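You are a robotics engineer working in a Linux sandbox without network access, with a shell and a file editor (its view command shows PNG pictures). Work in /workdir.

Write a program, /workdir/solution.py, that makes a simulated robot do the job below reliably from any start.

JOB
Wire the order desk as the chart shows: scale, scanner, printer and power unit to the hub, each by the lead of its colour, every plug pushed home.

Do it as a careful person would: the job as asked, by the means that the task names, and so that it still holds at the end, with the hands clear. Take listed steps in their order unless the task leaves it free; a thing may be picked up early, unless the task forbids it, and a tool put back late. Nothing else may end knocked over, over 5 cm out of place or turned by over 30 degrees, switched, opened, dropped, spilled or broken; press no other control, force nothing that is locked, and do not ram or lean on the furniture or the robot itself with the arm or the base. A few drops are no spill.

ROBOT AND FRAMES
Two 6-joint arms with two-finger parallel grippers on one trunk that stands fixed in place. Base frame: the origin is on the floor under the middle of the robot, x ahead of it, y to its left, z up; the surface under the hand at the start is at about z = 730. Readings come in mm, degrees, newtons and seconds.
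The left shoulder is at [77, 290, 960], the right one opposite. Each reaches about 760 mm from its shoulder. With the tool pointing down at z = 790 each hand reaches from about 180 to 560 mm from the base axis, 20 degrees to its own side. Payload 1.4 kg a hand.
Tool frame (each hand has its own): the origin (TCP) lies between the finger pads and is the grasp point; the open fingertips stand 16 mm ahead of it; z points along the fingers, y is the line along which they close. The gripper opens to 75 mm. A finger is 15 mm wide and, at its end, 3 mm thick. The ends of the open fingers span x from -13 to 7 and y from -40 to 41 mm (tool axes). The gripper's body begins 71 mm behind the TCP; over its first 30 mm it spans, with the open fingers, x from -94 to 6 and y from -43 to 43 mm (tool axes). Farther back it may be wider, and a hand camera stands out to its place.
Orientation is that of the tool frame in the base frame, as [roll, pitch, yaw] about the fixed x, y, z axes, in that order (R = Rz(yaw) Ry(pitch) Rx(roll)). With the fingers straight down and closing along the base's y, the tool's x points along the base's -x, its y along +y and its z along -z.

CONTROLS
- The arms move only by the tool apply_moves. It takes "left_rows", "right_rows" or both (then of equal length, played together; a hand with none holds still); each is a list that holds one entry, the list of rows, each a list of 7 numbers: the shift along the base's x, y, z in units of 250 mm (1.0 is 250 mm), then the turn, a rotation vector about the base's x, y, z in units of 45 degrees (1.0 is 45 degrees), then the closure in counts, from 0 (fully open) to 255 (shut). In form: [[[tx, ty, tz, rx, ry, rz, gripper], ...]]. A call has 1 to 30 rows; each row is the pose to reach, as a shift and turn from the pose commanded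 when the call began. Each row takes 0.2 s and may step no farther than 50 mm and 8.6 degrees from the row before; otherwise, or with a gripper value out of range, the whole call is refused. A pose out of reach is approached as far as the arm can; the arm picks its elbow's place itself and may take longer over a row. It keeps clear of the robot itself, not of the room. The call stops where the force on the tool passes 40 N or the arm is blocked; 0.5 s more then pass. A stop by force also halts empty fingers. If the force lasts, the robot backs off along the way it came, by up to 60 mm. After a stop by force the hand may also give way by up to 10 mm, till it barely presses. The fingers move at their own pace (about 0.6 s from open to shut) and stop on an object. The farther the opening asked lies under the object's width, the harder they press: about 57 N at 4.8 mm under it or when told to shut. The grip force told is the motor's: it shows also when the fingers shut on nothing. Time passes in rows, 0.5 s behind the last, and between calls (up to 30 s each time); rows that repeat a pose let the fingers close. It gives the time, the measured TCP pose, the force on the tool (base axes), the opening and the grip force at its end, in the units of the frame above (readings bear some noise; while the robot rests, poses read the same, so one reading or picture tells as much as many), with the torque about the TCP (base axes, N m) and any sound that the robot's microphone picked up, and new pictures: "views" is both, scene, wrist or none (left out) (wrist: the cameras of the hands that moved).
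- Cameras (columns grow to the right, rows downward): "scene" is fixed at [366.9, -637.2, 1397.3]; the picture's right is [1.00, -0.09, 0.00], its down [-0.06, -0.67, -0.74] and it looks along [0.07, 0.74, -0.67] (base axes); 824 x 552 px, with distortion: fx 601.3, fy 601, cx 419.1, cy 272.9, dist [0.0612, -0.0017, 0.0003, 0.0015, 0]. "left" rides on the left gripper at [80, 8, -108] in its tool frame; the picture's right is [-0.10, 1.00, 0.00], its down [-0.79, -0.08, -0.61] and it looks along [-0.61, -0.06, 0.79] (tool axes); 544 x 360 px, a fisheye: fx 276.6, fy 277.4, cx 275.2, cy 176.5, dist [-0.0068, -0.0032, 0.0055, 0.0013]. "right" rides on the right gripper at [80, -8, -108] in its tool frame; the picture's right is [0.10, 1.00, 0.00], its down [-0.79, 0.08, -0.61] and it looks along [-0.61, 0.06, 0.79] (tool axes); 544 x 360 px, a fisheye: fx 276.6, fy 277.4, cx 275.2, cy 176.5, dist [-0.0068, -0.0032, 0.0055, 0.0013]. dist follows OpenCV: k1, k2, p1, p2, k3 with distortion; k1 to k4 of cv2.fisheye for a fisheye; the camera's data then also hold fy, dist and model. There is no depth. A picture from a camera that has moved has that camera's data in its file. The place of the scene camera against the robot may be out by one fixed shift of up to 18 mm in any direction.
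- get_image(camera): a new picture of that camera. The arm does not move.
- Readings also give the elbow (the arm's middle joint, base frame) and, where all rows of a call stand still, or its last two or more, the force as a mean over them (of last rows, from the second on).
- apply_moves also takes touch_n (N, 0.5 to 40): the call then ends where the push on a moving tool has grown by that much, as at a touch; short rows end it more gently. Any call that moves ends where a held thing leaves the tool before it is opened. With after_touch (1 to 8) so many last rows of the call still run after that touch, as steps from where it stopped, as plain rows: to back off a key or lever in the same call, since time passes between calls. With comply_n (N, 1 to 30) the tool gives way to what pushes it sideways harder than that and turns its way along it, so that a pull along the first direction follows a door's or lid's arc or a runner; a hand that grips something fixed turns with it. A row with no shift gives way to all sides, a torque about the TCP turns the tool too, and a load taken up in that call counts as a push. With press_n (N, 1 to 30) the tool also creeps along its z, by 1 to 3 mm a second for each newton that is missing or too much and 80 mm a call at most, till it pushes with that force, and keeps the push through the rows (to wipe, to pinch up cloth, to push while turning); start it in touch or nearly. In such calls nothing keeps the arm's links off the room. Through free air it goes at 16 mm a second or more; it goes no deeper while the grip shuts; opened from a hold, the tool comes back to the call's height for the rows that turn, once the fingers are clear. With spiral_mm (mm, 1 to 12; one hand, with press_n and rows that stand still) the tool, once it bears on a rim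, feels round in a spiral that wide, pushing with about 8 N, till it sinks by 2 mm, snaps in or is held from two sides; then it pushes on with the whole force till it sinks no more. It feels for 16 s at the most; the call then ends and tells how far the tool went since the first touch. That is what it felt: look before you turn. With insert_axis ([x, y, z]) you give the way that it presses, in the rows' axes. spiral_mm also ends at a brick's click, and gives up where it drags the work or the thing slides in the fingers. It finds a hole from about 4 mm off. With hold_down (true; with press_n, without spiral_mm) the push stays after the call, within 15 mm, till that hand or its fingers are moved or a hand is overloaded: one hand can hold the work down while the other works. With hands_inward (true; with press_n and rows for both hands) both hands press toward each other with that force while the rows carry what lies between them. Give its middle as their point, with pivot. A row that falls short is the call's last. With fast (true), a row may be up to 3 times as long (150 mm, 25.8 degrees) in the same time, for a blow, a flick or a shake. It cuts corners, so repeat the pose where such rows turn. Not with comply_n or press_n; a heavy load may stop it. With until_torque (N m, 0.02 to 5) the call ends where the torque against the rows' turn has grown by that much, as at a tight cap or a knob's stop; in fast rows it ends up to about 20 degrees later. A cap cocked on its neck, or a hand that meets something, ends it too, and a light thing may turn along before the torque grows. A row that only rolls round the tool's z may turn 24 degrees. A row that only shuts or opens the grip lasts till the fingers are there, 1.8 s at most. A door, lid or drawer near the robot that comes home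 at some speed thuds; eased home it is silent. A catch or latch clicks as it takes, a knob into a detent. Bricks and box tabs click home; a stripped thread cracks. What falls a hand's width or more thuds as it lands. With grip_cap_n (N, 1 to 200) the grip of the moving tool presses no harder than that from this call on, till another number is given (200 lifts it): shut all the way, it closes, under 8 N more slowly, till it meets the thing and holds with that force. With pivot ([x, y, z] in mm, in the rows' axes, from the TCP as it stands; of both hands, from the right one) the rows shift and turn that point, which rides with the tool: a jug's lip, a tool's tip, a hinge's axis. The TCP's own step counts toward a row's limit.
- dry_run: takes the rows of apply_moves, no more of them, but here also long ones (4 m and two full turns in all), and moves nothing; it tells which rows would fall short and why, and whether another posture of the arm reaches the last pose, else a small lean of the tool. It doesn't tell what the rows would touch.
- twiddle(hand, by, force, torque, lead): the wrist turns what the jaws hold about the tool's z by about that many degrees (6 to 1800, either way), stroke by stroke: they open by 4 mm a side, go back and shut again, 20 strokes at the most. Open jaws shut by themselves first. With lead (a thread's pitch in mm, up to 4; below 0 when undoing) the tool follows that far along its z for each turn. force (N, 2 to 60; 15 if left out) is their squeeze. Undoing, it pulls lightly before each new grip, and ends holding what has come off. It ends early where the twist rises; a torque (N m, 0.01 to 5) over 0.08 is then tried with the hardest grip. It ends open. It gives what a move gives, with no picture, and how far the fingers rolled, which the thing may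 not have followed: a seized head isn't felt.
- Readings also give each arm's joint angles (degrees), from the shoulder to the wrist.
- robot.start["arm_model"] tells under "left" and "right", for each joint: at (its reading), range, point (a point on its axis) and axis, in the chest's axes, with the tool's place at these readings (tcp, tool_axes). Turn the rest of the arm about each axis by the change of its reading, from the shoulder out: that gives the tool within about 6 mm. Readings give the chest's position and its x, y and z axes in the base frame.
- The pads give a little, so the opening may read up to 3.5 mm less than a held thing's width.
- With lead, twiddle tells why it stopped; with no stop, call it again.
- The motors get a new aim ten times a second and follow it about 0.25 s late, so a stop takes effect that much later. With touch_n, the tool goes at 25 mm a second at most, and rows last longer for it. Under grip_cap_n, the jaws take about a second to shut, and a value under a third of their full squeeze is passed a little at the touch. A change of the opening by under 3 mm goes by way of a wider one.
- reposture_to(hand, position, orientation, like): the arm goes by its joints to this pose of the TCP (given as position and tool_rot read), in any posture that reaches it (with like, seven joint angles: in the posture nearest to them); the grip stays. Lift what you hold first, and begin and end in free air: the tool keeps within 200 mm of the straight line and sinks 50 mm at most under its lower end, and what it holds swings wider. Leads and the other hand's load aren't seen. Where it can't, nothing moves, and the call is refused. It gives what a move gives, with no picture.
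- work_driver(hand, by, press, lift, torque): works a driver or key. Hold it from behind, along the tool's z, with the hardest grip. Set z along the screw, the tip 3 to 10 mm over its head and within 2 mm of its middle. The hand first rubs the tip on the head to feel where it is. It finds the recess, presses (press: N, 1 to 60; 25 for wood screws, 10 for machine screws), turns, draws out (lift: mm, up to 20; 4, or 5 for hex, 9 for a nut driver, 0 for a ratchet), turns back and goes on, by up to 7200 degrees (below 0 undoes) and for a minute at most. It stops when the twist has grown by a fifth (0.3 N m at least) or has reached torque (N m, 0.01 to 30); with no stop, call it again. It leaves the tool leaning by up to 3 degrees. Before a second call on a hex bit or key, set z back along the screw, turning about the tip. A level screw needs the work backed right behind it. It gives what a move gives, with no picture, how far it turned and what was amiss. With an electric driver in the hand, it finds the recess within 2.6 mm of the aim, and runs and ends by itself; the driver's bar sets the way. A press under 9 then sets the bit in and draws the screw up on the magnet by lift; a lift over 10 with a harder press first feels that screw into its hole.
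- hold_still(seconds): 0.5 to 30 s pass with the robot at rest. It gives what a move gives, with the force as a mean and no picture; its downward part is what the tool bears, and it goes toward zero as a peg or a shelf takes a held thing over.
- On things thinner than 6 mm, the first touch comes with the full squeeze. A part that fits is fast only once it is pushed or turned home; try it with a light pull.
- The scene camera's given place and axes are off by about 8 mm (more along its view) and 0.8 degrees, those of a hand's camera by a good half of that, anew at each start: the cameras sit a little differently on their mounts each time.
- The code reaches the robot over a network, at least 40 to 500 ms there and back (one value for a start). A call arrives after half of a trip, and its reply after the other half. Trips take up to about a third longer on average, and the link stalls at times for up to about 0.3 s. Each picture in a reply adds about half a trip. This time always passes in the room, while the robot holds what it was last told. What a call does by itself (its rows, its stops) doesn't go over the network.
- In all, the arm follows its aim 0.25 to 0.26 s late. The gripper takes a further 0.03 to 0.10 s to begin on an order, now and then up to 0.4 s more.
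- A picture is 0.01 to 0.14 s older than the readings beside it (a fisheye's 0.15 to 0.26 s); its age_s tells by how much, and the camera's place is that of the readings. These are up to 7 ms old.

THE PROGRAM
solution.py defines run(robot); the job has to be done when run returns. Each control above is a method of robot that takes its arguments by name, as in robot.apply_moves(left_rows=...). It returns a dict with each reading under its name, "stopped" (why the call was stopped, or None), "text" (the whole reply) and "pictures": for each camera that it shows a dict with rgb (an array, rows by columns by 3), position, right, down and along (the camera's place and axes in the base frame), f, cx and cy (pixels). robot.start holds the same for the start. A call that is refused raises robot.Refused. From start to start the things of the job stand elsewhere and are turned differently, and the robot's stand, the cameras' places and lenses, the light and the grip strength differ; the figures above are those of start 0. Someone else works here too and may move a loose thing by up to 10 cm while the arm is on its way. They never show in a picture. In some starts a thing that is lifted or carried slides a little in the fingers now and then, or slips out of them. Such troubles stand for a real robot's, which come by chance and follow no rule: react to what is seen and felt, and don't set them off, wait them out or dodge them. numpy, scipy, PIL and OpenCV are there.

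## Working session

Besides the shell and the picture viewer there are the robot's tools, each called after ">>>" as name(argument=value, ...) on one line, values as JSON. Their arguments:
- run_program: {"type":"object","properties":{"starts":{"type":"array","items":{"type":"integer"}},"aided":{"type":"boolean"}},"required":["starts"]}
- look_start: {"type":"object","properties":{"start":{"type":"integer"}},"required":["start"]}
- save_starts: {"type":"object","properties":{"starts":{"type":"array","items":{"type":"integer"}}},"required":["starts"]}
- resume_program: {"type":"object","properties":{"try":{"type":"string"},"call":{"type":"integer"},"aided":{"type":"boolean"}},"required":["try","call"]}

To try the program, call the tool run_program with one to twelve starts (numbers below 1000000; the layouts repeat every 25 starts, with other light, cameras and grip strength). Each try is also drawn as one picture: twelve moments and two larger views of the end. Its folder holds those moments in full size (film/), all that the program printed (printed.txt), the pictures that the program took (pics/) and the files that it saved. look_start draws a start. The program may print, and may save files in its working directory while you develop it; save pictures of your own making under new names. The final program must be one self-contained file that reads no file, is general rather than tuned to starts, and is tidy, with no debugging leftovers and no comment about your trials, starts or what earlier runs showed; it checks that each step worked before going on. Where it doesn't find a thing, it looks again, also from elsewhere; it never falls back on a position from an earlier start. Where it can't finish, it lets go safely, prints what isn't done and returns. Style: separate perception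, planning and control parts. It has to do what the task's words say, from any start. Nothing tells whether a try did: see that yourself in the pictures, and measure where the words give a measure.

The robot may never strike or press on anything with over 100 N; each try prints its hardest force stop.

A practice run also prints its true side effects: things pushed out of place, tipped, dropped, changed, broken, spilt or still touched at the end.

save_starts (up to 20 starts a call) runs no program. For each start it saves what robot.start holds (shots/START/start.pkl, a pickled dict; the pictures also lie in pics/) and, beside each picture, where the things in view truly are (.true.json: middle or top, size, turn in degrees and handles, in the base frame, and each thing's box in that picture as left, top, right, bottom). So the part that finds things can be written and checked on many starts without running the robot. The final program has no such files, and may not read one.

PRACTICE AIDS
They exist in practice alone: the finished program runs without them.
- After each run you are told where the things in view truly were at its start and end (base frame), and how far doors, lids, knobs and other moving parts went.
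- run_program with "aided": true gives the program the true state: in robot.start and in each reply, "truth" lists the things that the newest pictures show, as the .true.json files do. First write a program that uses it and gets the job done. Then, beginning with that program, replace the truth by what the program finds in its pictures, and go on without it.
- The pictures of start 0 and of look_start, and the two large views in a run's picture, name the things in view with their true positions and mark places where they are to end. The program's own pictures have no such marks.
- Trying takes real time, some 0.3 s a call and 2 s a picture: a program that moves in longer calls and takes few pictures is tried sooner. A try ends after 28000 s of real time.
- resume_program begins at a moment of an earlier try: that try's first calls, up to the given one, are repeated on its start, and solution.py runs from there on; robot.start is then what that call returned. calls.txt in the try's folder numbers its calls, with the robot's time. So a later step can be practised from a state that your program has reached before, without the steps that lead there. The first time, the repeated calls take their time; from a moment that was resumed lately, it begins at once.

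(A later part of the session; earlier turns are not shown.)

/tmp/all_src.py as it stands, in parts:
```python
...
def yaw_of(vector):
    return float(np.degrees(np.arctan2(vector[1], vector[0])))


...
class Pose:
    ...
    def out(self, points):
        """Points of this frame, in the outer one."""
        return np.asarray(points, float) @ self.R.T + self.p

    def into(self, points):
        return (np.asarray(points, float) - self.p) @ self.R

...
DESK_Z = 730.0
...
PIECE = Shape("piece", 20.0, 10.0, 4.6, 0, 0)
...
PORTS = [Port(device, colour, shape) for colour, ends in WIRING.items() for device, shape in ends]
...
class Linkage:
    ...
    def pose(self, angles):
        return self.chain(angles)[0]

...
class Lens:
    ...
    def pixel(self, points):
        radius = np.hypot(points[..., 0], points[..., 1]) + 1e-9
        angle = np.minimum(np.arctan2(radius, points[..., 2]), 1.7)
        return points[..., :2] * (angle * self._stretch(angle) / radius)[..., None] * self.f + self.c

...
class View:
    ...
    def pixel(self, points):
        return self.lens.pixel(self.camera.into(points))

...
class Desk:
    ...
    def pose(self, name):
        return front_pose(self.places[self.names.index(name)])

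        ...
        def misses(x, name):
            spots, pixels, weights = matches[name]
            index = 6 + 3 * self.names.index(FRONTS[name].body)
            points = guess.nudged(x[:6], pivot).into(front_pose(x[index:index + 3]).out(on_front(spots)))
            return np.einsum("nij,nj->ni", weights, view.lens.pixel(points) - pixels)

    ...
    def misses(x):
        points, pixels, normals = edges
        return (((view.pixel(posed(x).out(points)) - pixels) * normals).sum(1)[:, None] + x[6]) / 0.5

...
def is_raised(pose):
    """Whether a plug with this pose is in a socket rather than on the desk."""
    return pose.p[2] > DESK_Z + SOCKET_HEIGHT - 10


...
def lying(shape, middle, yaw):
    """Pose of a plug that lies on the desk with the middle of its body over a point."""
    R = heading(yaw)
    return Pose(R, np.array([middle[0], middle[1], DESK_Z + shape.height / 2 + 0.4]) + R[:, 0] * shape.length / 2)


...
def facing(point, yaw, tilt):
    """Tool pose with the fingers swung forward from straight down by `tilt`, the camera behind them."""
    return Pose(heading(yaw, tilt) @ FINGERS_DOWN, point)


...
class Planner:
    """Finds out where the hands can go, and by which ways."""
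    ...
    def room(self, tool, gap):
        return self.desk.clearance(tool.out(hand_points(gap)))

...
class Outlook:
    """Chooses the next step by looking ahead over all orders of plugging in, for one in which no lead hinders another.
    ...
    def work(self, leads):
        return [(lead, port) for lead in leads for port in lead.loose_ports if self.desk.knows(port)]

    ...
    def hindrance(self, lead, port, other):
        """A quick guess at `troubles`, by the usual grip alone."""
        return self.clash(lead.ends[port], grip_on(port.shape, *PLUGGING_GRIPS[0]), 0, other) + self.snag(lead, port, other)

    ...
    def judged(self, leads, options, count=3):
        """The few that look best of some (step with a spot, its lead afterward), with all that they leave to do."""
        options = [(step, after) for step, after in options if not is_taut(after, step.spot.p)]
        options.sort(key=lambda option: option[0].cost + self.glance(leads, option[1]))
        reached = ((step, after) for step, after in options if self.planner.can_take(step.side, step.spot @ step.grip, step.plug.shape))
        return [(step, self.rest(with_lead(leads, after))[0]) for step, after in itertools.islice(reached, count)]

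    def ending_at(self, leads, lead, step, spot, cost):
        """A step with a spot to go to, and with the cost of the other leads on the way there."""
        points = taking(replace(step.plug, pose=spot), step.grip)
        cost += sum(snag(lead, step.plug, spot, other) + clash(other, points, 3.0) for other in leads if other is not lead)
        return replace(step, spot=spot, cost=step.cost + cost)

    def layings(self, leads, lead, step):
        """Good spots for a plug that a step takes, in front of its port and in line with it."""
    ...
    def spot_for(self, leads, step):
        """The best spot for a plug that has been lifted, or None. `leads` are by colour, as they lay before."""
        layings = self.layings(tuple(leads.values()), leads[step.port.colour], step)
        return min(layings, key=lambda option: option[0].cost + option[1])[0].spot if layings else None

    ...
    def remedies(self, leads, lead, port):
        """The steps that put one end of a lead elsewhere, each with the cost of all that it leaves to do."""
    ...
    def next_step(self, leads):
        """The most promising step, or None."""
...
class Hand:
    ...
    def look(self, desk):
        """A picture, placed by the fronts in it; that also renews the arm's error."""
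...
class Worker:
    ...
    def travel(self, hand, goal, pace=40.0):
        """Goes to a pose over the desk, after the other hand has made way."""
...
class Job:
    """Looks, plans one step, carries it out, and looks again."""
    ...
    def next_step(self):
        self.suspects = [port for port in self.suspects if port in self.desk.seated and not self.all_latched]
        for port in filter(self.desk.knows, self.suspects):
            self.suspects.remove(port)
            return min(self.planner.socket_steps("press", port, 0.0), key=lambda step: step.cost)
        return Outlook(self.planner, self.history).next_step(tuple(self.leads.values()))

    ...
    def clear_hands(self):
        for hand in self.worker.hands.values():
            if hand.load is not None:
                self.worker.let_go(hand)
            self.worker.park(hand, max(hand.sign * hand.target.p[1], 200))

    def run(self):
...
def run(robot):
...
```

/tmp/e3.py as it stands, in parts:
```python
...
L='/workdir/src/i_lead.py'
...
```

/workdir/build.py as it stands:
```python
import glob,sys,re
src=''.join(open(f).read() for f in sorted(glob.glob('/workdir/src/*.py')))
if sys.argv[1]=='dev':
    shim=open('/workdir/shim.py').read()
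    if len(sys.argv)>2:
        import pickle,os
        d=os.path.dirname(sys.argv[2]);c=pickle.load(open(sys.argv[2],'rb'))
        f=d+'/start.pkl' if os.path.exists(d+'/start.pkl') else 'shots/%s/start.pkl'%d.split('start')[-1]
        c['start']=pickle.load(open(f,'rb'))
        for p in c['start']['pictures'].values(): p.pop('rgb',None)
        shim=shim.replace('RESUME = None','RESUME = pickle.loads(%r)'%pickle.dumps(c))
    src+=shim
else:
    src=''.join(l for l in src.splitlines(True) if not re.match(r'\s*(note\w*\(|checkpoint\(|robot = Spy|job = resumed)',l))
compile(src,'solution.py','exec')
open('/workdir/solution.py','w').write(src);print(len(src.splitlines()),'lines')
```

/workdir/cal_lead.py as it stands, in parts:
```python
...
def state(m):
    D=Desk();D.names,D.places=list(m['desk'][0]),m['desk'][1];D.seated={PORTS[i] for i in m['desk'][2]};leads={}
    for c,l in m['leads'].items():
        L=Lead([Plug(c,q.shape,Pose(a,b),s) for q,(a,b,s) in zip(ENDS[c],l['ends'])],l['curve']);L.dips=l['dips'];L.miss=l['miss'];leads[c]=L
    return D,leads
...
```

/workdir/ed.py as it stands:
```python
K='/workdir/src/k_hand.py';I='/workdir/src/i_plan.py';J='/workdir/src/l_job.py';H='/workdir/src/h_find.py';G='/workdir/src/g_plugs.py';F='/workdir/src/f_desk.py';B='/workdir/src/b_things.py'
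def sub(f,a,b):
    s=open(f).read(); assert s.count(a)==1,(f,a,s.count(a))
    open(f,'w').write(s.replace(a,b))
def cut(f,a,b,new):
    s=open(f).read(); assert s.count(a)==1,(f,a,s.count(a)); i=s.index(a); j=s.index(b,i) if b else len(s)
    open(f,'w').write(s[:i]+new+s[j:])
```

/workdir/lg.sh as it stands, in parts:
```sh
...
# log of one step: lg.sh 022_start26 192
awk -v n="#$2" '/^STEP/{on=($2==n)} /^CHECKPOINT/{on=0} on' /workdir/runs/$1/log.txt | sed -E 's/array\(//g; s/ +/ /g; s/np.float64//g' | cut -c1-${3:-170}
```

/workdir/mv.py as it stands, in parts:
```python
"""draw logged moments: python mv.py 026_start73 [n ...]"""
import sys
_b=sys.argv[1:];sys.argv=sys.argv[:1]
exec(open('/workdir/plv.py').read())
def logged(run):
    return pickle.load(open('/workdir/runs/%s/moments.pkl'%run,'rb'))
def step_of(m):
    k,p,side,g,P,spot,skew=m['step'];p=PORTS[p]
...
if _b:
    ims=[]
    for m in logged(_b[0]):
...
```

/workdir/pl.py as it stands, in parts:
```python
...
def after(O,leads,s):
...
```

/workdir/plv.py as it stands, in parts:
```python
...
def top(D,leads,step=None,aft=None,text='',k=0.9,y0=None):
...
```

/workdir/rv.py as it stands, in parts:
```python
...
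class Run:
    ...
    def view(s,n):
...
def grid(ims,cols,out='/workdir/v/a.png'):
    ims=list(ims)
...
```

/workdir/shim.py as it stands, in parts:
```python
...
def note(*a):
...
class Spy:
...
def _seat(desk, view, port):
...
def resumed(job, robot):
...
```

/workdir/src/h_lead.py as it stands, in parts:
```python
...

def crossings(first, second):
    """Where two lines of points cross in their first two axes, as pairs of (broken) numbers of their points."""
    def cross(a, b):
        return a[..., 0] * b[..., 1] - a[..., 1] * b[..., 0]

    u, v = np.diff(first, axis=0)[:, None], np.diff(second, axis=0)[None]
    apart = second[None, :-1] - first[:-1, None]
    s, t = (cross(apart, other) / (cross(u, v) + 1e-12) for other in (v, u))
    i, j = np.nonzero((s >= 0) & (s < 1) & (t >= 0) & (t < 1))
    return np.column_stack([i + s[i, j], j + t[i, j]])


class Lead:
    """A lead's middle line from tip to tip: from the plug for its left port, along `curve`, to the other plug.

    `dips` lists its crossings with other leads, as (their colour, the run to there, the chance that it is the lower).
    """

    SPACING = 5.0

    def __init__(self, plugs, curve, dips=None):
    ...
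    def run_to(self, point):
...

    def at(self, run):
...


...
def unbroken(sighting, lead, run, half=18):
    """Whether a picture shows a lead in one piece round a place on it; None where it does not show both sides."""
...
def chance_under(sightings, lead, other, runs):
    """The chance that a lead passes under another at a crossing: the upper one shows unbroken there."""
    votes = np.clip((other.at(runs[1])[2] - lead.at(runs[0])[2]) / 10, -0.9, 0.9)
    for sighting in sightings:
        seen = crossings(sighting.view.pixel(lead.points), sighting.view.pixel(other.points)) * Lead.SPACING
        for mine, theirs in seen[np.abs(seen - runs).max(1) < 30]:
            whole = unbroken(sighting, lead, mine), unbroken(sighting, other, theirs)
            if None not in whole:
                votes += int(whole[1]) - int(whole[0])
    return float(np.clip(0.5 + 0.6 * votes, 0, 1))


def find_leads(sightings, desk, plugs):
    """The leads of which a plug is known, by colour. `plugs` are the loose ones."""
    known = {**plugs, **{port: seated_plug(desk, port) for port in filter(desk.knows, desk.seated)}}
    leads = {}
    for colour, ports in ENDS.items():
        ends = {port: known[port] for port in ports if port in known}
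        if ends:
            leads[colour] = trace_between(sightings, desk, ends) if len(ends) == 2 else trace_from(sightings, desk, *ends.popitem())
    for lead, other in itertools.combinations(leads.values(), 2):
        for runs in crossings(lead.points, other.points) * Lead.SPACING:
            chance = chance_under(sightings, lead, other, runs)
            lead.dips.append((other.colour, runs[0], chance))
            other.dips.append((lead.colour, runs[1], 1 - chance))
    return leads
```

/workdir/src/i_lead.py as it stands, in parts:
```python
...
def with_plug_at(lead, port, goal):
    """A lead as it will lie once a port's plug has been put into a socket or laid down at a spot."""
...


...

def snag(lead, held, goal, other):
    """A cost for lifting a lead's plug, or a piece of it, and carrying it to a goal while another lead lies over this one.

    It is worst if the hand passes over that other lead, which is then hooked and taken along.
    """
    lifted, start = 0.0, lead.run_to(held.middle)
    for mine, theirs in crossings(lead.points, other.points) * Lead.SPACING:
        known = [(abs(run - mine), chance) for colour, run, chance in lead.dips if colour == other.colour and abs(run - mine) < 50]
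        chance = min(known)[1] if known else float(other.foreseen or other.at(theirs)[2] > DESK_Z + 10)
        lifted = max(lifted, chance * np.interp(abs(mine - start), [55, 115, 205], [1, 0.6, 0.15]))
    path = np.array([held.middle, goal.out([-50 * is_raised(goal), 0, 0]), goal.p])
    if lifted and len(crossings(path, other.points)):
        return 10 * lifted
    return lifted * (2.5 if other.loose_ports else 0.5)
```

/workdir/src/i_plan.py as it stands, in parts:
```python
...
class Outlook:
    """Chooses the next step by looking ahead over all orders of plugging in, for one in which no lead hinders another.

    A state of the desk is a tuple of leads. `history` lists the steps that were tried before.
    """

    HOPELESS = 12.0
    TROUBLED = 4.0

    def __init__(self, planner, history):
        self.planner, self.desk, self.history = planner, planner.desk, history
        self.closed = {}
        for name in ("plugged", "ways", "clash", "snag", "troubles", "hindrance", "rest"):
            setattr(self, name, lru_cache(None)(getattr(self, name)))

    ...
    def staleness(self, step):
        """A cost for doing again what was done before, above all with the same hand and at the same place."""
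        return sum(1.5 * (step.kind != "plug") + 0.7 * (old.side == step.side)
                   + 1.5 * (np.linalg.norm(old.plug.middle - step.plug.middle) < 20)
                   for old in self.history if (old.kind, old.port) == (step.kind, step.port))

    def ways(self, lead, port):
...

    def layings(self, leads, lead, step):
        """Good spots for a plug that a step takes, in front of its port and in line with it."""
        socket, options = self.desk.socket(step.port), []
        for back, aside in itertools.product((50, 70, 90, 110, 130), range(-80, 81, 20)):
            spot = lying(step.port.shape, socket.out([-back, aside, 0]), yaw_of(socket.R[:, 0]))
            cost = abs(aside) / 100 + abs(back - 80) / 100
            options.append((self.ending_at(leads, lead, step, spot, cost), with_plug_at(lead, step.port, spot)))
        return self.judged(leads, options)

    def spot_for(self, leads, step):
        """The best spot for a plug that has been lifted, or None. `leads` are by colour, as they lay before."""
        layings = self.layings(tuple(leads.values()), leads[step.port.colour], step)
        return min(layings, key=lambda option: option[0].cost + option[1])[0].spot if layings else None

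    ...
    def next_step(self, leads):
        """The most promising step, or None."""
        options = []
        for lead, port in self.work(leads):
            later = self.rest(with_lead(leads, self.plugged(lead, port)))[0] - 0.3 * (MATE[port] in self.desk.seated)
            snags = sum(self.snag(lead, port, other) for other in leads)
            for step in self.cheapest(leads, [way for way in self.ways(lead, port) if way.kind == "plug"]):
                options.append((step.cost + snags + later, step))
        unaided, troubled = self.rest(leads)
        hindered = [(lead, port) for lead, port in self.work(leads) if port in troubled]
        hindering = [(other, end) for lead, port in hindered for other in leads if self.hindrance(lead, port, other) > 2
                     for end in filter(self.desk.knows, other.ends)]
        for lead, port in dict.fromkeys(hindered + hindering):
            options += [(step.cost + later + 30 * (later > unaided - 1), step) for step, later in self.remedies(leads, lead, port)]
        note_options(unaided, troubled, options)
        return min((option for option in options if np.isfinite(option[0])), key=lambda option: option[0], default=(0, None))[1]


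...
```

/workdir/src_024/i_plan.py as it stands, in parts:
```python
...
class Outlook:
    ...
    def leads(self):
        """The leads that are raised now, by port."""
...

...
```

```bash
cd /workdir; cat > /tmp/s2.py <<'E'
import re,glob,numpy as np,collections
for tag in('SEAT ','SEATS '):
  A=collections.defaultdict(list)
  for d in sorted(glob.glob('/workdir/runs/02[246]_start*')):
    for l in open(d+'/log.txt'):
        if l.startswith(tag):
            for n,v,s in re.findall(r'(\w/\w+) \[(.*?)\] ([\d.]+)',l): A[n].append([*map(float,v.split()),float(s),int(d[-2:])])
            for n in re.findall(r'(\w/\w+) None',l): A[n].append([np.nan]*4+[int(d[-2:])])
  print(tag)
  for n,a in sorted(A.items()):
    a=np.array(a);m=np.nanmedian(a[:,0]);print(n,len(a),'none',np.isnan(a[:,0]).sum(),'x pct',np.nanpercentile(a[:,0],[2,10,50,90,98]).round(1),'low',[(int(r[4]),round(r[0]-m,1),r[3]) for r in a if r[0]<m-0.9])
E
python /tmp/s2.py | sed 's/np.float64//g'
```

```text
SEAT 
b/hub 39 none 0 x pct [-4.6 -3.4 -2.2 -0.4  1.1] low [(31, (-2.0), (0.86)), (34, (-1.6), (0.85)), (29, (-1.1), (0.9)), (45, (-1.1), (0.92)), (50, (-1.2), (0.88)), (71, (-1.3), (0.92)), (78, (-3.6), (0.9))]
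b/pri 36 none 1 x pct [-3.5 -2.4 -0.6  0.6  1.1] low [(27, (-3.1), (0.94)), (31, (-1.5), (0.9)), (34, (-1.4), (0.94)), (38, (-2.8), (0.88)), (35, (-1.7), (0.94)), (44, (-1.1), (0.92)), (45, (-1.3), (0.9)), (51, (-1.1), (0.9)), (67, (-1.2), (0.92)), (70, (-1.8), (0.96)), (74, (-1.6), (0.96)), (78, (-1.9), (0.96))]
r/hub 37 none 0 x pct [-3.7 -2.9 -1.6  0.4  0.8] low [(30, (-1.1), (0.94)), (34, (-1.4), (0.98)), (36, (-1.2), (0.96)), (48, (-2.2), (0.96)), (58, (-1.0), (0.95)), (71, (-1.0), (0.96)), (73, (-2.0), (0.94)), (78, (-1.8), (0.96))]
r/sca 35 none 0 x pct [-2.7 -2.1 -0.5  0.3  0.4] low [(28, (-2.5), (0.98)), (33, (-1.5), (0.96)), (40, (-2.0), (0.96)), (29, (-1.4), (0.96)), (45, (-1.4), (0.96)), (46, (-1.4), (0.96)), (48, (-1.4), (0.96)), (70, (-1.6), (1.0)), (71, (-1.4), (1.0)), (78, (-1.6), (0.96))]
w/hub 35 none 0 x pct [0.1 0.8 1.5 2.3 2.7] low [(33, (-1.9), (0.81)), (71, (-1.1), (0.85))]
w/pow 39 none 0 x pct [0.7 1.3 2.  2.7 2.8] low [(30, (-1.3), (0.85)), (39, (-1.4), (0.96)), (58, (-1.1), (0.87))]
y/hub 36 none 0 x pct [-5.2 -4.  -2.3 -0.5  0.4] low [(27, (-2.9), (0.86)), (30, (-1.7), (0.92)), (31, (-1.5), (0.88)), (32, (-0.9), (0.82)), (33, (-1.6), (0.85)), (35, (-1.3), (0.84)), (41, (-2.9), (0.86)), (48, (-1.7), (0.83)), (58, (-0.9), (0.92)), (70, (-1.2), (0.92)), (71, (-1.2), (0.88)), (73, (-2.4), (0.9))]
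y/sca 36 none 0 x pct [-1.4 -0.8  1.   2.5  3.1] low [(26, (-1.4), (0.94)), (30, (-2.0), (0.94)), (33, (-2.5), (0.89)), (37, (-2.3), (0.91)), (38, (-1.5), (0.87)), (25, (-1.7), (0.94)), (67, (-2.0), (0.87)), (70, (-1.5), (0.91)), (78, (-1.3), (0.92))]
SEATS 
b/hub 60 none 0 x pct [-1.7 -0.6  0.3  0.6  0.9] low [(49, (-2.3), (1.0)), (58, (-1.2), (1.0)), (70, (-1.2), (0.92)), (70, (-1.8), (0.79)), (70, (-2.0), (0.73)), (70, (-1.2), (0.98))]
b/pri 53 none 0 x pct [-0.3  0.   0.4  0.9  1.1] low [(57, (-1.0), (0.86))]
r/hub 61 none 0 x pct [-1.1 -0.9 -0.1  0.6  1.3] low [(30, (-1.0), (0.94)), (62, (-1.2), (0.85))]
r/sca 46 none 0 x pct [0.4 0.6 1.  1.4 1.5] low [(39, (-1.0), (1.0))]
w/hub 43 none 0 x pct [0.1 0.6 1.2 1.7 1.8] low [(31, (-1.2), (1.0)), (78, (-1.1), (0.96))]
w/pow 3 none 0 x pct [0.4 0.5 1.1 1.9 2.1] low []
y/hub 20 none 0 x pct [-1.9 -0.7  0.2  0.6  0.9] low [(58, (-2.4), (0.92)), (58, (-1.7), (0.94))]
y/sca 9 none 0 x pct [-0.   0.3  0.6  1.   1. ] low []
```

```bash
cd /workdir; rm -rf src_026; cp -r src src_026; cat > /tmp/e1.py <<'E'
from ed import *
HL='/workdir/src/h_lead.py';IL='/workdir/src/i_lead.py'
cut(HL,'def crossings(first, second):','class Lead:','''def crossings(first, second):
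    """Where two lines of points cross in their first two axes: the (broken) number of the point on each,
    and the crossing's sense, 1 if the second line runs to the left of the first and -1 if to its right."""
    def cross(a, b):
        return a[..., 0] * b[..., 1] - a[..., 1] * b[..., 0]

    u, v = np.diff(first, axis=0)[:, None], np.diff(second, axis=0)[None]
    apart, sense = second[None, :-1] - first[:-1, None], cross(u, v) + 1e-12
    s, t = cross(apart, v) / sense, cross(apart, u) / sense
    i, j = np.nonzero((s >= 0) & (s < 1) & (t >= 0) & (t < 1))
    return np.column_stack([i + s[i, j], j + t[i, j], np.sign(sense[i, j])])


''')
sub(HL,'sighting.view.pixel(other.points)) * Lead.SPACING','sighting.view.pixel(other.points))[:, :2] * Lead.SPACING')
sub(HL,'crossings(lead.points, other.points) * Lead.SPACING','crossings(lead.points, other.points)[:, :2] * Lead.SPACING')
sub(HL,'''            whole = unbroken(sighting, lead, mine), unbroken(sighting, other, theirs)
            if None not in whole:
                votes += int(whole[1]) - int(whole[0])
''','''            whole = unbroken(sighting, lead, mine), unbroken(sighting, other, theirs)
            if None not in whole:
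                votes += int(whole[1]) - int(whole[0])
            elif True in whole:
                votes += 0.4 if whole[1] else -0.4
''')
open(HL,'a').write('''

def unclear_spots(sightings, leads):
    """The places where a loose lead meets another, or may meet it, and the pictures do not tell which lies on top."""
    for lead, other in itertools.permutations(leads.values(), 2):
        if lead.loose_ports:
            yield from (lead.at(run) for colour, run, chance in lead.dips if colour == other.colour and 0.2 < chance < 0.8)
            near = np.linalg.norm(lead.points[:, None, :2] - other.points[:, :2], axis=-1).min(1) < 15
            seen = sum(sighting.misses(lead.colour, lead.points)[1] for sighting in sightings)
            yield from lead.points[near & ndimage.binary_erosion(seen < 0.2, iterations=2)]
''')
cut(IL,'def snag(lead, held, goal, other):',None,'''def snag(lead, held, goal, other):
    """A cost for lifting a lead's plug, or a piece of it, and carrying it to a goal while another lead lies over this one.

    It is worst if that other lead is hooked and taken along: if it lies over the very thing that is taken, if the hand
    passes over it (but to undo a crossing), or if the two end up linked like a chain, each over the other once.
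    """
    start = lead.run_to(held.middle)
    lifted = covered = over = under = 0.0
    for mine, theirs, sense in crossings(lead.points, other.points) * [Lead.SPACING, Lead.SPACING, 1]:
        known = [(abs(run - mine), chance) for colour, run, chance in lead.dips if colour == other.colour and abs(run - mine) < 50]
        chance = min(known)[1] if known else float(other.foreseen or other.at(theirs)[2] > DESK_Z + 10)
        lifted = max(lifted, chance * np.interp(abs(mine - start), [55, 115, 205], [1, 0.6, 0.15]))
        covered = max(covered, chance * np.interp(abs(mine - start), [20, 40], [1, 0]))
        over, under = over + sense * (1 - chance), under + sense * chance
    passes = crossings(np.array([held.middle, goal.out([-50 * is_raised(goal), 0, 0]), goal.p]), other.points)[:, 2]
    over_after = over + passes.sum() * (held.shape is not PIECE) * np.sign(start - lead.run[-1] / 2)
    hooks = len(passes) > 0 and abs(over_after) > abs(over) - 0.3
    return max(lifted * (10 if hooks else 2.5 if other.loose_ports else 0.5), 10 * covered, 9 * min(-over_after * under, 1))
''')
cut(I,'    def layings(self, leads, lead, step):','    def spot_for(','''    def layings(self, leads, lead, step):
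        """Good spots for a plug that a step takes, in line with its port: before it, or on the way there."""
        socket, options = self.desk.socket(step.port), []
        now = socket.into(step.plug.middle)
        for back, aside in itertools.product((50, 70, 90, 110, 130), np.arange(min(now[1], 0) - 80, max(now[1], 0) + 90, 20)):
            spot = lying(step.port.shape, socket.out([-back, aside, 0]), yaw_of(socket.R[:, 0]))
            cost = (abs(aside) + abs(aside - now[1])) / 250 + abs(back - 80) / 100
            options.append((self.ending_at(leads, lead, step, spot, cost), with_plug_at(lead, step.port, spot)))
        return self.judged(leads, options)

''')
sub(I,'''        return sum(1.5 * (step.kind != "plug") + 0.7 * (old.side == step.side)
                   + 1.5 * (np.linalg.norm(old.plug.middle - step.plug.middle) < 20)
                   for old in self.history if (old.kind, old.port) == (step.kind, step.port))
''','''        same_place = sum(np.linalg.norm(old.plug.middle - step.plug.middle) < 20 for old in self.history if old.port == step.port)
        return 2.0 * same_place + sum(1.5 * (step.kind != "plug") + 0.7 * (old.side == step.side)
                                      for old in self.history if (old.kind, old.port) == (step.kind, step.port))
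''')
sub(I,'''        hindered = [(lead, port) for lead, port in self.work(leads) if port in troubled]
        hindering = [(other, end) for lead, port in hindered for other in leads if self.hindrance(lead, port, other) > 2
                     for end in filter(self.desk.knows, other.ends)]
        for lead, port in dict.fromkeys(hindered + hindering):
            options += [(step.cost + later + 30 * (later > unaided - 1), step) for step, later in self.remedies(leads, lead, port)]
''','''        hindered = [(lead, port) for lead, port in self.work(leads) if port in troubled]
        tangled = [other for lead, port in hindered for cause in leads if self.hindrance(lead, port, cause) > 2 for other in (lead, cause)]
        for lead, port in dict.fromkeys(hindered + [(lead, end) for lead in tangled for end in filter(self.desk.knows, lead.ends)]):
            options += [(step.cost + later + 8 * (later > unaided - 1), step) for step, later in self.remedies(leads, lead, port)]
''')
E
PYTHONPATH=/workdir python /tmp/e1.py; sed -n 1,12p mom.py; cat > /tmp/t10.py <<'E'
import sys
_c=sys.argv[1:];sys.argv=sys.argv[:1]
exec(open('/workdir/mv.py').read())
ims=[]
for a in _c:
    r,n=a.split('/');m=[m for m in logged(r) if m['n']==int(n)][0];D,A=state(m);leads=tuple(A.values());hist=[];P=Planner(D,LK)
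    print(a,[(L.colour[0],c[0],int(run),round(ch,2)) for L in leads for c,run,ch in L.dips]);LOUD=True
    for k in range(12):
        O=Outlook(P,hist)
        if not O.work(leads): break
        t=time.time();s=O.next_step(leads);B=after(O,leads,s);print('   ',ds(s),'%.1f'%s.cost,'%.1fs'%(time.time()-t));LOUD=False
        if k<6: ims.append(top(D,leads,s,[l for l in B if l.colour==s.port.colour][0],'%s '%a[-6:]+ds(s),k=0.62))
        hist.append(s);leads=B
grid(ims[:18],3)
E
python /tmp/t10.py 026_start73/14 026_start70/17 026_start58/12
```

```text
"""planning moments of a run"""
exec(open('/workdir/rv.py').read())
import re
def nm(q): return '%s/%s'%(q.colour[0],q.device[:3])
def note_options(*s): pass
def note_costs(*a): pass
def moments(name,only=None):
    r=Run(name);text=open(r.d+'/log.txt').read().splitlines();keep={};cache={};out=[]
    instep=False
    for i,l in enumerate(text):
        if l.startswith('CHECKPOINT'):
            if instep and ys:
026_start73/14 [('r', 'w', 167, 0.0), ('r', 'w', 283, 1.0), ('w', 'r', 216, 1.0), ('w', 'r', 79, 0.0)]
  rest 20.3 ['w/hub'] move:w/hub:l35 ->[366.  65.]=20.0(5.8) | plug:b/hub:l42=20.3(0.0) | plug:b/pri:r42=21.3(0.8) | plug:r/sca:l50=22.3(1.9) | plug:w/pow:r42=22.3(0.3) | move:r/sca:r35 ->[426. 165.]=22.6(13.7) | plug:y/sca:l42=22.6(0.3)
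    move:w/hub:l35 ->[366.  65.] 5.8 20.1s
    move:b/hub:l35 ->[ 427. -155.] 4.7 6.0s
    plug:r/sca:l50 1.9 1.3s
    plug:r/hub:l46 0.3 1.0s
    plug:w/hub:r42 0.0 1.0s
    plug:w/pow:r42 0.1 0.6s
    plug:y/hub:l42 3.4 0.6s
    plug:y/sca:l42 1.0 0.3s
    plug:b/hub:l42 0.1 0.3s
    plug:b/pri:r42 1.0 0.1s
026_start70/17 [('w', 'b', 206, 0.5), ('w', 'b', 291, 0.0), ('b', 'w', 193, 0.5), ('b', 'w', 104, 1.0)]
  rest 9.9 [] plug:r/hub:l46=9.9(0.2) | plug:b/hub:r42=9.9(0.2) | plug:r/sca:l50=10.7(0.2) | plug:b/pri:r42=11.8(0.8) | plug:w/hub:r42=17.4(0.4) | plug:w/pow:r42=18.4(0.3) | plug:y/sca:l50=21.1(0.2)
    plug:r/hub:l46 0.2 1.3s
    plug:r/sca:l50 0.1 1.0s
    plug:y/hub:r42 0.1 0.9s
    plug:y/sca:l50 1.1 0.7s
    plug:b/hub:r42 0.2 0.6s
    plug:b/pri:r42 1.3 0.4s
    plug:w/hub:r42 2.2 0.3s
    plug:w/pow:r42 0.0 0.1s
026_start58/12 []
  rest 16.1 ['y/hub', 'b/hub'] move:y/hub:l35 ->[428. 254.]=13.8(4.6) | draw:y/hub:l5 @[353. 204.] ->[362. 251.]=14.8(5.5) | move:b/hub:r20 ->[ 407. -149.]=15.1(5.1) | draw:b/hub:r-10 @[ 263. -165.] ->[ 303. -192.]=15.7(5.9) | plug:r/sca:l50=16.1(0.3) | plug:w/hub:r42=16.1(0.0) | plug:b/pri:r42=16.1(0.7)
    move:y/hub:l35 ->[428. 254.] 4.6 10.8s
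    move:b/hub:r20 ->[ 407. -149.] 5.1 6.2s
    plug:r/hub:l46 0.3 1.3s
    plug:r/sca:l50 0.4 1.1s
    plug:w/hub:r42 0.0 1.0s
    plug:w/pow:r42 0.0 0.7s
    plug:b/hub:l42 0.0 0.6s
    plug:b/pri:r42 0.9 0.4s
    plug:y/hub:l42 0.4 0.3s
    plug:y/sca:l42 1.0 0.1s
```

View /workdir/v/a.png

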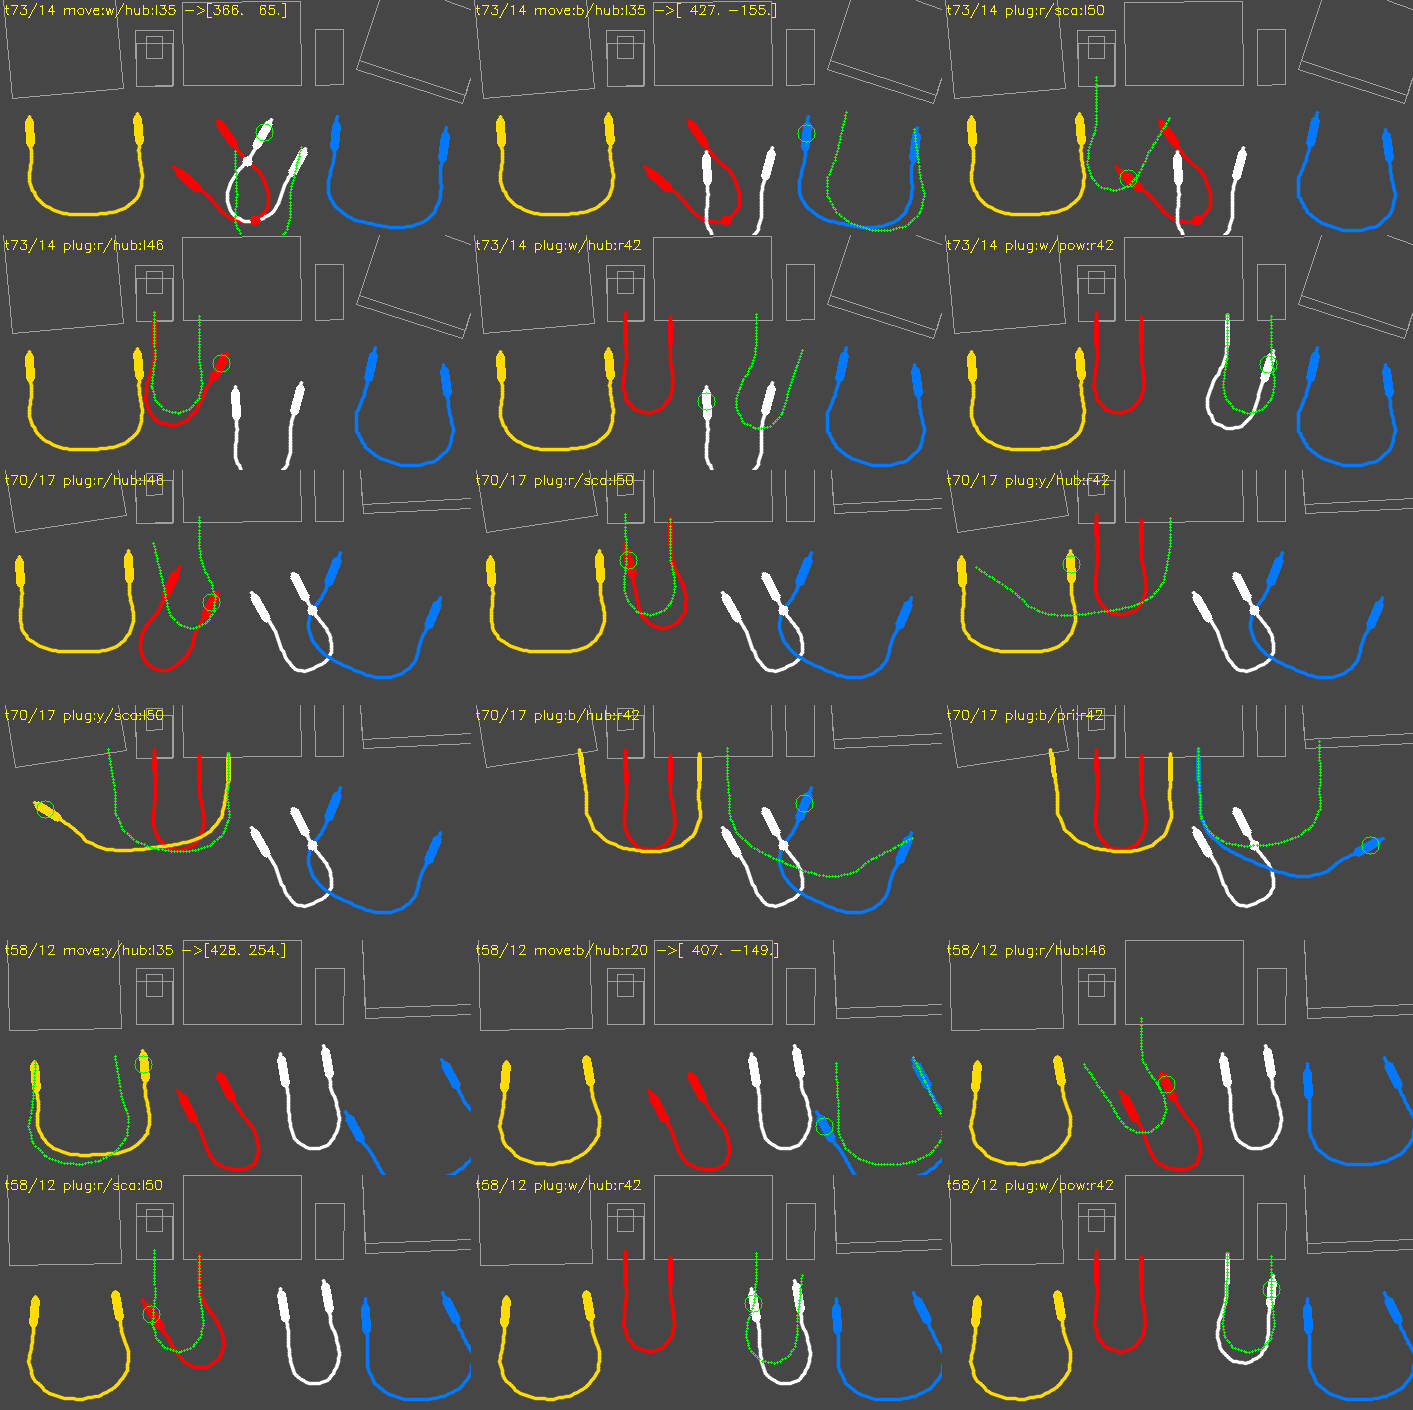

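```bash
cd /workdir; sed -i 's/9 \* min(-over_after \* under, 1)/14 * min(-over_after * under, 1)/' src/i_lead.py; sed -i 's/HOPELESS = 12.0/HOPELESS = 16.0/' src/i_plan.py; cat > /tmp/t11.py <<'E'
import sys
sys.argv=sys.argv[:1]
exec(open('/workdir/mv.py').read())
m=[m for m in logged('026_start73') if m['n']==14][0];D,A=state(m);leads=tuple(A.values())
import cProfile,pstats
cProfile.run('Outlook(Planner(D,LK),[]).next_step(leads)','/tmp/prof');pstats.Stats('/tmp/prof').sort_stats('cumtime').print_stats(22)
E
python /tmp/t11.py | cut -c1-150; cat src/f_desk.py | sed -n 1,187p
```

```text
  rest 24.3 ['w/hub'] move:w/hub:l35 ->[366.  65.]=20.0(5.8) | plug:b/hub:l42=24.3(0.0) | plug:b/pri:r42=25.3(0.8) | plug:y/sca:l42=26.6(0.3) | plug:y
Wed Dec 23 20:54:31 2026    /tmp/prof

         18511727 function calls (18506736 primitive calls) in 25.490 seconds

   Ordered by: cumulative time
   List reduced from 315 to 22 due to restriction <22>

   ncalls  tottime  percall  cumtime  percall filename:lineno(function)
        1    0.000    0.000   25.491   25.491 {built-in method builtins.exec}
        1    0.000    0.000   25.491   25.491 <string>:1(<module>)
        1    0.000    0.000   25.491   25.491 /tmp/all_src.py:1780(next_step)
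        4    0.001    0.000   23.808    5.952 /tmp/all_src.py:1771(remedies)
        8    0.001    0.000   19.253    2.407 /tmp/all_src.py:1726(judged)
        4    0.004    0.001   14.318    3.579 /tmp/all_src.py:1760(drawings)
  4864/33    0.064    0.000   12.410    0.376 /tmp/all_src.py:1699(rest)
    20992    0.059    0.000   11.721    0.001 /tmp/all_src.py:1694(costs)
    27538    0.081    0.000   10.910    0.000 {built-in method builtins.sum}
      160    0.010    0.000   10.128    0.063 /tmp/all_src.py:1620(ways_to_take)
        4    0.002    0.000    9.489    2.372 /tmp/all_src.py:1739(layings)
      112    0.003    0.000    9.301    0.083 /tmp/all_src.py:1671(ways)
        8    0.001    0.000    8.178    1.022 {method 'sort' of 'list' objects}
      609    0.002    0.000    8.177    0.013 /tmp/all_src.py:1729(<lambda>)
      609    0.025    0.000    8.175    0.013 /tmp/all_src.py:1712(glance)
     1824    0.011    0.000    8.076    0.004 /tmp/all_src.py:1564(can_take)
    15838    0.051    0.000    7.598    0.000 /tmp/all_src.py:1708(hindrance)
     4243    0.036    0.000    6.961    0.002 /tmp/all_src.py:1544(strain)
    27479    0.045    0.000    5.263    0.000 /tmp/all_src.py:1681(clash)
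     4190    0.410    0.000    5.246    0.001 /tmp/all_src.py:338(solve)
    18715    0.025    0.000    5.063    0.000 /tmp/all_src.py:719(clearance)
    18715    1.551    0.000    4.966    0.000 /tmp/all_src.py:709(distances)




# ======================================================================================
# Perception: the map of the desk
# ======================================================================================

def tints(view):
    """For each colour of lead, a picture of how strongly a pixel shows it (about 0 to 1)."""
    if not hasattr(view, "tints"):
        rays = view.lens.rays[::6, ::6] @ view.camera.R.T
        reach = (DESK_Z - view.camera.p[2]) / np.minimum(rays[..., 2], -1e-3)
        ground = view.camera.p + rays * reach[..., None]
        on_desk = ((ground[..., 0] > 230) & (ground[..., 0] < 480) & (np.abs(ground[..., 1]) < 380)
                   & ~view.hidden[::6, ::6])
        coarse = view.rgb[::6, ::6]
        grey = np.median(coarse[on_desk if on_desk.sum() > 100 else view.lens.usable[::6, ::6]], axis=0)
        r, g, b = np.moveaxis(view.rgb / grey, -1, 0)
        floor = np.maximum(np.maximum(r, g), b) + 0.15
        view.balanced = view.rgb / grey
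        view.tints = {"red": (r - np.maximum(g, b) - np.abs(g - b)) / floor,
                      "yellow": (np.minimum(r, g) - b - 0.5 * np.abs(r - g)) / floor,
                      "blue": (b - r - 0.5 * np.maximum(g - b, 0)) / floor,
                      "white": np.minimum(np.minimum(r, g), b) - 1.0}
    return view.tints


def strip_blobs(view, colour):
    """Pixels of the flat blobs of a colour that may be a socket's strip."""
    mask = ((tints(view)[colour] > 0.25) & ~view.hidden).astype(np.uint8)
    _, _, stats, centres = cv2.connectedComponentsWithStats(mask)
    return [centre for (_, _, w, h, area), centre in zip(stats[1:], centres[1:])
            if 20 < area < 1500 and 9 < w < 90 and w > 1.2 * h and area > 0.3 * w * h]


def guess_front(view, front):
    """Likely places of a front, best first, from the strips of its colours and the print round them."""
    seen = view.dark if front.pale else view.bright
    seen = cv2.GaussianBlur(seen, (0, 0), 0.7)
    ink = np.minimum(seen - cv2.blur(cv2.erode(seen, np.ones((15, 15))), (15, 15)), 50) * ~view.hidden
    grain, slack = 1.25, 3
    wanted = cv2.resize(front.ink, None, fx=PRINT_GRAIN / grain, fy=PRINT_GRAIN / grain, interpolation=cv2.INTER_AREA)
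    wanted = cv2.GaussianBlur(wanted, (0, 0), 0.8)
    lefts = front.left - grain * (np.arange(-slack, wanted.shape[1] + slack) + 0.5)
    ups = PRINT_TOP - grain * (np.arange(-slack, wanted.shape[0] + slack) + 0.5)
    spots = on_front(np.stack(np.meshgrid(lefts, ups), -1))
    guesses = []
    for colour, left in front.sockets.items():
        for pixel in strip_blobs(view, colour) if colour != "white" else ():
            best = (0.0, None)
            for lift in (np.arange(-4, 5, 2) if view.located else np.arange(-24, 25, 3)):
                strip = view.on_level(pixel, DESK_Z + STRIP_HEIGHT + lift)
                if not (350 < strip[0] < 720 and abs(strip[1]) < 520):
                    continue
                for yaw in (np.arange(-36, 37, 4) if front.pale else np.arange(-9, 10, 3)):
                    R = heading(yaw)
                    pose = Pose(R, strip - R @ [0, left, STRIP_HEIGHT])
                    likeness = cv2.matchTemplate(sample(ink, view.pixel(pose.out(spots))), wanted, cv2.TM_CCOEFF_NORMED)
                    if likeness.max() > best[0]:
                        best = (likeness.max(), np.array([pose.p[0], pose.p[1], yaw]))
            if best[0] > 0.4:
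                guesses.append(best)
    return [place for _, place in sorted(guesses, key=lambda guess: -guess[0])]


class Desk:
    """The fronts' places (x, y, yaw) with their joint covariance, refined by every picture."""

    def __init__(self):
        self.names = []
        self.places = np.zeros((0, 3))
        self.covariance = np.zeros((0, 0))
        self.seated = set()

    def copy(self):
        other = Desk()
        other.seated = self.seated
        other.names, other.places, other.covariance = list(self.names), self.places.copy(), self.covariance.copy()
        return other

    def pose(self, name):
        return front_pose(self.places[self.names.index(name)])

    def knows(self, port):
        return FRONTS[port.device].body in self.names

    def socket(self, port):
        """Frame of a socket's mouth, x pointing into it; also the pose of a plug that is home in it."""
        front = FRONTS[port.device]
        return self.pose(front.body) @ Pose(None, [-RIM, front.sockets[port.colour], SOCKET_HEIGHT])

    def distances(self, points):
        """How far each of some points is from the devices; below zero within one."""
        least = np.inf
        for name in self.names:
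            local = self.pose(name).into(points)
            for low, high in BOXES[name]:
                beyond = np.maximum(low - local, local - high)
                least = np.minimum(least, np.linalg.norm(np.maximum(beyond, 0), axis=1) + np.minimum(beyond.max(1), 0))
        return least

    def clearance(self, points):
        return np.min(self.distances(points))

    def mask_seated(self, view):
        canvas = np.zeros(view.hidden.shape, np.uint8)
        for port in filter(self.knows, self.seated):
            draw_plug(canvas, view, port.shape, self.socket(port))
        view.covered = view.hidden | (canvas > 0)

    def boxes(self):
        """The corners of each box of the known devices."""
        return [self.pose(name).out(box(*corners)) for name in self.names for corners in BOXES[name]]

    def add(self, name, place):
        self.names.append(name)
        self.places = np.vstack([self.places, place])
        self.covariance = np.pad(self.covariance, (0, 3))
        self.covariance[-3:, -3:] = np.diag([15.0, 15.0, 5.0]) ** 2

    def forget(self, name):
        index = self.names.index(name)
        keep = np.arange(len(self.covariance)) // 3 != index
        self.covariance = self.covariance[np.ix_(keep, keep)]
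        self.places = np.delete(self.places, index, 0)
        del self.names[index]

    def loosen(self, name, shift, swing):
        """Allows for a device having slid a little. The bank is screwed down."""
        if name != "bank":
            index = 3 * self.names.index(name) + np.arange(3)
            self.covariance[index, index] += np.array([shift, shift, swing]) ** 2

    def locate(self, view, doubt):
        """Moves view.camera to where the print says it was; `doubt` is its (degrees, mm) beforehand."""
        if not self.names:
            return False
        guess, pivot = view.camera, view.tool.p
        size = 6 + self.places.size
        information = np.zeros((size, size))
        information[:6, :6] = np.diag(1 / np.repeat(doubt, 3) ** 2)
        information[6:, 6:] = np.linalg.inv(self.covariance + np.diag(np.tile([0.05, 0.05, 0.02], len(self.names)) ** 2))
        mean = np.r_[np.zeros(6), self.places.ravel()]
        x, covariance, matches = mean, None, {}

        def misses(x, name):
            spots, pixels, weights = matches[name]
            index = 6 + 3 * self.names.index(FRONTS[name].body)
            points = guess.nudged(x[:6], pivot).into(front_pose(x[index:index + 3]).out(on_front(spots)))
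            return np.einsum("nij,nj->ni", weights, view.lens.pixel(points) - pixels)

        for reach in (26 if doubt[0] > 1.0 else 12, 8, 3, 2):
            view.camera = guess.nudged(x[:6], pivot)
            self.mask_seated(view)
            places = dict(zip(self.names, x[6:].reshape(-1, 3)))
            matches = {name: match_front(view, front, front_pose(places[front.body]), reach)
                       for name, front in FRONTS.items() if front.body in places}
            matches = {name: match for name, match in matches.items() if match is not None}
            if sum(len(match[0]) for match in matches.values()) < 5:
                view.camera = guess
                return False
            for scale in ((30.0, 8.0, 3.0) if reach > 6 else (2.0,)):
                x, covariance = least_squares(lambda x: np.vstack([misses(x, name) for name in matches]),
                                              x, information, mean, 3, scale)
        good = {name: int((np.linalg.norm(misses(x, name), axis=1) < 3).sum()) for name in matches}
        if sum(good.values()) < 7:
            view.camera = guess
            return False
        view.camera, view.spread, view.located = guess.nudged(x[:6], pivot), covariance[:6, :6], True
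        view.good = good
        self.places, self.covariance = x[6:].reshape(-1, 3), covariance[6:, 6:]
        return True

    def discover(self, view, doubt):
        """Adds the fronts that a picture shows and the map lacks, or has at a place that they have left."""
        for name, front in BODIES.items():
            if name in self.names and (name == "bank" or not view.located or view.good.get(name, 0) >= 4):
                continue
            for place in guess_front(view, front)[:2]:
                trial, before = self.copy(), dict(vars(view))
                if name in trial.names:
                    trial.forget(name)
                trial.add(name, place)
                if trial.locate(view, (1.1, 3.0) if view.located else doubt) \
                        and view.good.get(front.name, 0) >= min(0.65 * len(front.patches), 10 if front.pale else 16):
                    vars(self).update(vars(trial))
                    break
                vars(view).update(before)
```

```bash
cd /workdir; cat probe.py; cat /tmp/p1.py | head -30; ls runs/026_start58/*.pkl runs/026_start70/*.pkl runs/026_start62/*.pkl | xargs -n1 basename | tr '\n' ' '; tail -3 runs/026_start58/calls.txt
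```

```text
import sys,subprocess
subprocess.run(['python','/workdir/build.py','dev']+sys.argv[2:])
open('/workdir/solution.py','a').write(open(sys.argv[1]).read())
def run(robot):
    robot = Spy(robot); job = Job(robot); job.find_bank(); job.survey()
    for port in (PORTS[0], PORTS[3], PORTS[5], PORTS[6]):
        leads = tuple(job.leads.values()); O = Outlook(job.planner, [])
        if port.colour not in job.leads: continue
        lead = job.leads[port.colour]
        opts = O.drawings(leads, lead, port)
        if not opts: note('NONE', _nm(port)); continue
        step = opts[0][0]
        c = lead.curve[::len(lead.curve) // 12]; link = 1 + int(np.argmin(np.linalg.norm(((c[1:] + c[:-1]) / 2 - step.plug.middle)[:, :2], axis=1)))
        pred = with_piece_at(lead, link, step.plug, step.spot)
        job.attempt(step); job.survey()
        for q in lead.ends:
            f = lambda L: '(%d,%d|%d)' % (*L.ends[q].middle[:2], yaw_of(L.ends[q].pose.R[:, 0]))
            note('DRAWN', _nm(q), 'link', link, 'was', f(lead), 'pred', f(pred), 'is', f(job.leads[port.colour]))
    job.clear_hands()
ck_131.pkl ck_161.pkl ck_254.pkl ck_27.pkl ck_277.pkl ck_301.pkl ck_328.pkl ck_357.pkl ck_382.pkl ck_4.pkl ck_407.pkl ck_433.pkl ck_459.pkl ck_69.pkl looks.pkl moments.pkl start.pkl ck_104.pkl ck_132.pkl ck_163.pkl ck_195.pkl ck_214.pkl ck_23.pkl ck_241.pkl ck_274.pkl ck_293.pkl ck_320.pkl ck_49.pkl ck_77.pkl ck_8.pkl looks.pkl moments.pkl start.pkl ck_115.pkl ck_144.pkl ck_176.pkl ck_207.pkl ck_228.pkl ck_242.pkl ck_262.pkl ck_286.pkl ck_305.pkl ck_319.pkl ck_338.pkl ck_372.pkl ck_38.pkl ck_395.pkl ck_62.pkl ck_8.pkl ck_86.pkl looks.pkl moments.pkl start.pkl 481 739.5 s get_image
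482 742.1 s apply_moves
483 743.7 s apply_moves
```

```bash
cd /workdir; cat > /tmp/p2.py <<'E'
def run(robot):
    robot = Spy(robot); job = resumed(Job(robot), robot); W = job.worker
    for port in sorted(PORTS, key=lambda p: -job.desk.socket(p).p[1]):
        S = job.desk.socket(port); hand = W.hands['left' if S.p[1] > job.desk.pose('bank').p[1] / 2 else 'right']
        for back, up, tilt in ((150, 100, 18), (115, 75, 15), (85, 60, 25), (60, 50, 35), (70, 70, 5)):
            goal = S @ facing([-back, 0, up], 0, tilt)
            if job.planner.room(goal, 75) < 12: continue
            hand.counts = 0.0
            try: W.travel(hand, goal)
            except Setback as e: note('SB', e); continue
            v = hand.look(job.desk)
            note('MEAS', back, tilt, v.located and sum(v.good.values()), _seat(job.desk, v, port))
    job.clear_hands()
E
python probe.py /tmp/p2.py runs/026_start58/ck_459.pkl
```

```text
2607 lines
```

>>> resume_program(try="026_start58", call=459, aided=true)

```text
start 58: the program ran to its end; ended at 781 s after 73 calls; force stops 0; side effects: none; picture: runs/027_start58/film.png
truly, at the start (base frame, mm): red lead middle [295.0, 66.0, 733.0]; red plug middle [355.0, 141.0, 736.0], turned -61.0 degrees; red plug middle [388.0, 77.0, 735.0], turned -60.0 degrees; yellow lead middle [313.0, 287.0, 732.0]; yellow plug middle [402.0, 384.0, 734.0], turned -85.0 degrees; yellow plug middle [419.0, 209.0, 735.0], turned -85.0 degrees; blue lead middle [277.0, -255.0, 732.0]; blue plug middle [407.0, -283.0, 736.0], turned -61.0 degrees; blue plug middle [321.0, -129.0, 736.0], turned -61.0 degrees; white lead middle [335.0, -66.0, 733.0]; white plug middle [426.0, -87.0, 736.0], turned -80.0 degrees;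 white plug middle [414.0, -16.0, 736.0], turned -80.0 degrees; slip printer middle [587.0, -212.0, 794.0], turned -88.0 degrees; postal scale middle [566.0, 339.0, 768.0], turned -88.0 degrees
truly, at the end (base frame, mm): red lead middle [386.0, 156.0, 753.0]; red plug middle [473.0, 191.0, 770.0], turned -90.0 degrees; red plug middle [471.0, 119.0, 770.0], turned -90.0 degrees; yellow lead middle [394.0, 179.0, 757.0]; yellow plug middle [462.0, 272.0, 770.0], turned -88.0 degrees; yellow plug middle [468.0, 75.0, 769.0], turned -96.0 degrees; blue lead middle [384.0, -76.0, 747.0]; blue plug middle [483.0, -172.0, 770.0], turned -88.0 degrees; blue plug middle [472.0, 27.0, 769.0], turned -90.0 degrees; white lead middle [385.0, -54.0, 758.0]; white plug middle [471.0, -91.0, 770.0], turned -90.0 degrees; white plug middle [471.0, -19.0, 770.0], turned -90.0 degrees; postal scale middle [566.0, 339.0, 768.0], turned -88.0 degrees; slip printer middle [587.0, -212.0, 794.0], turned -88.0 degrees
```

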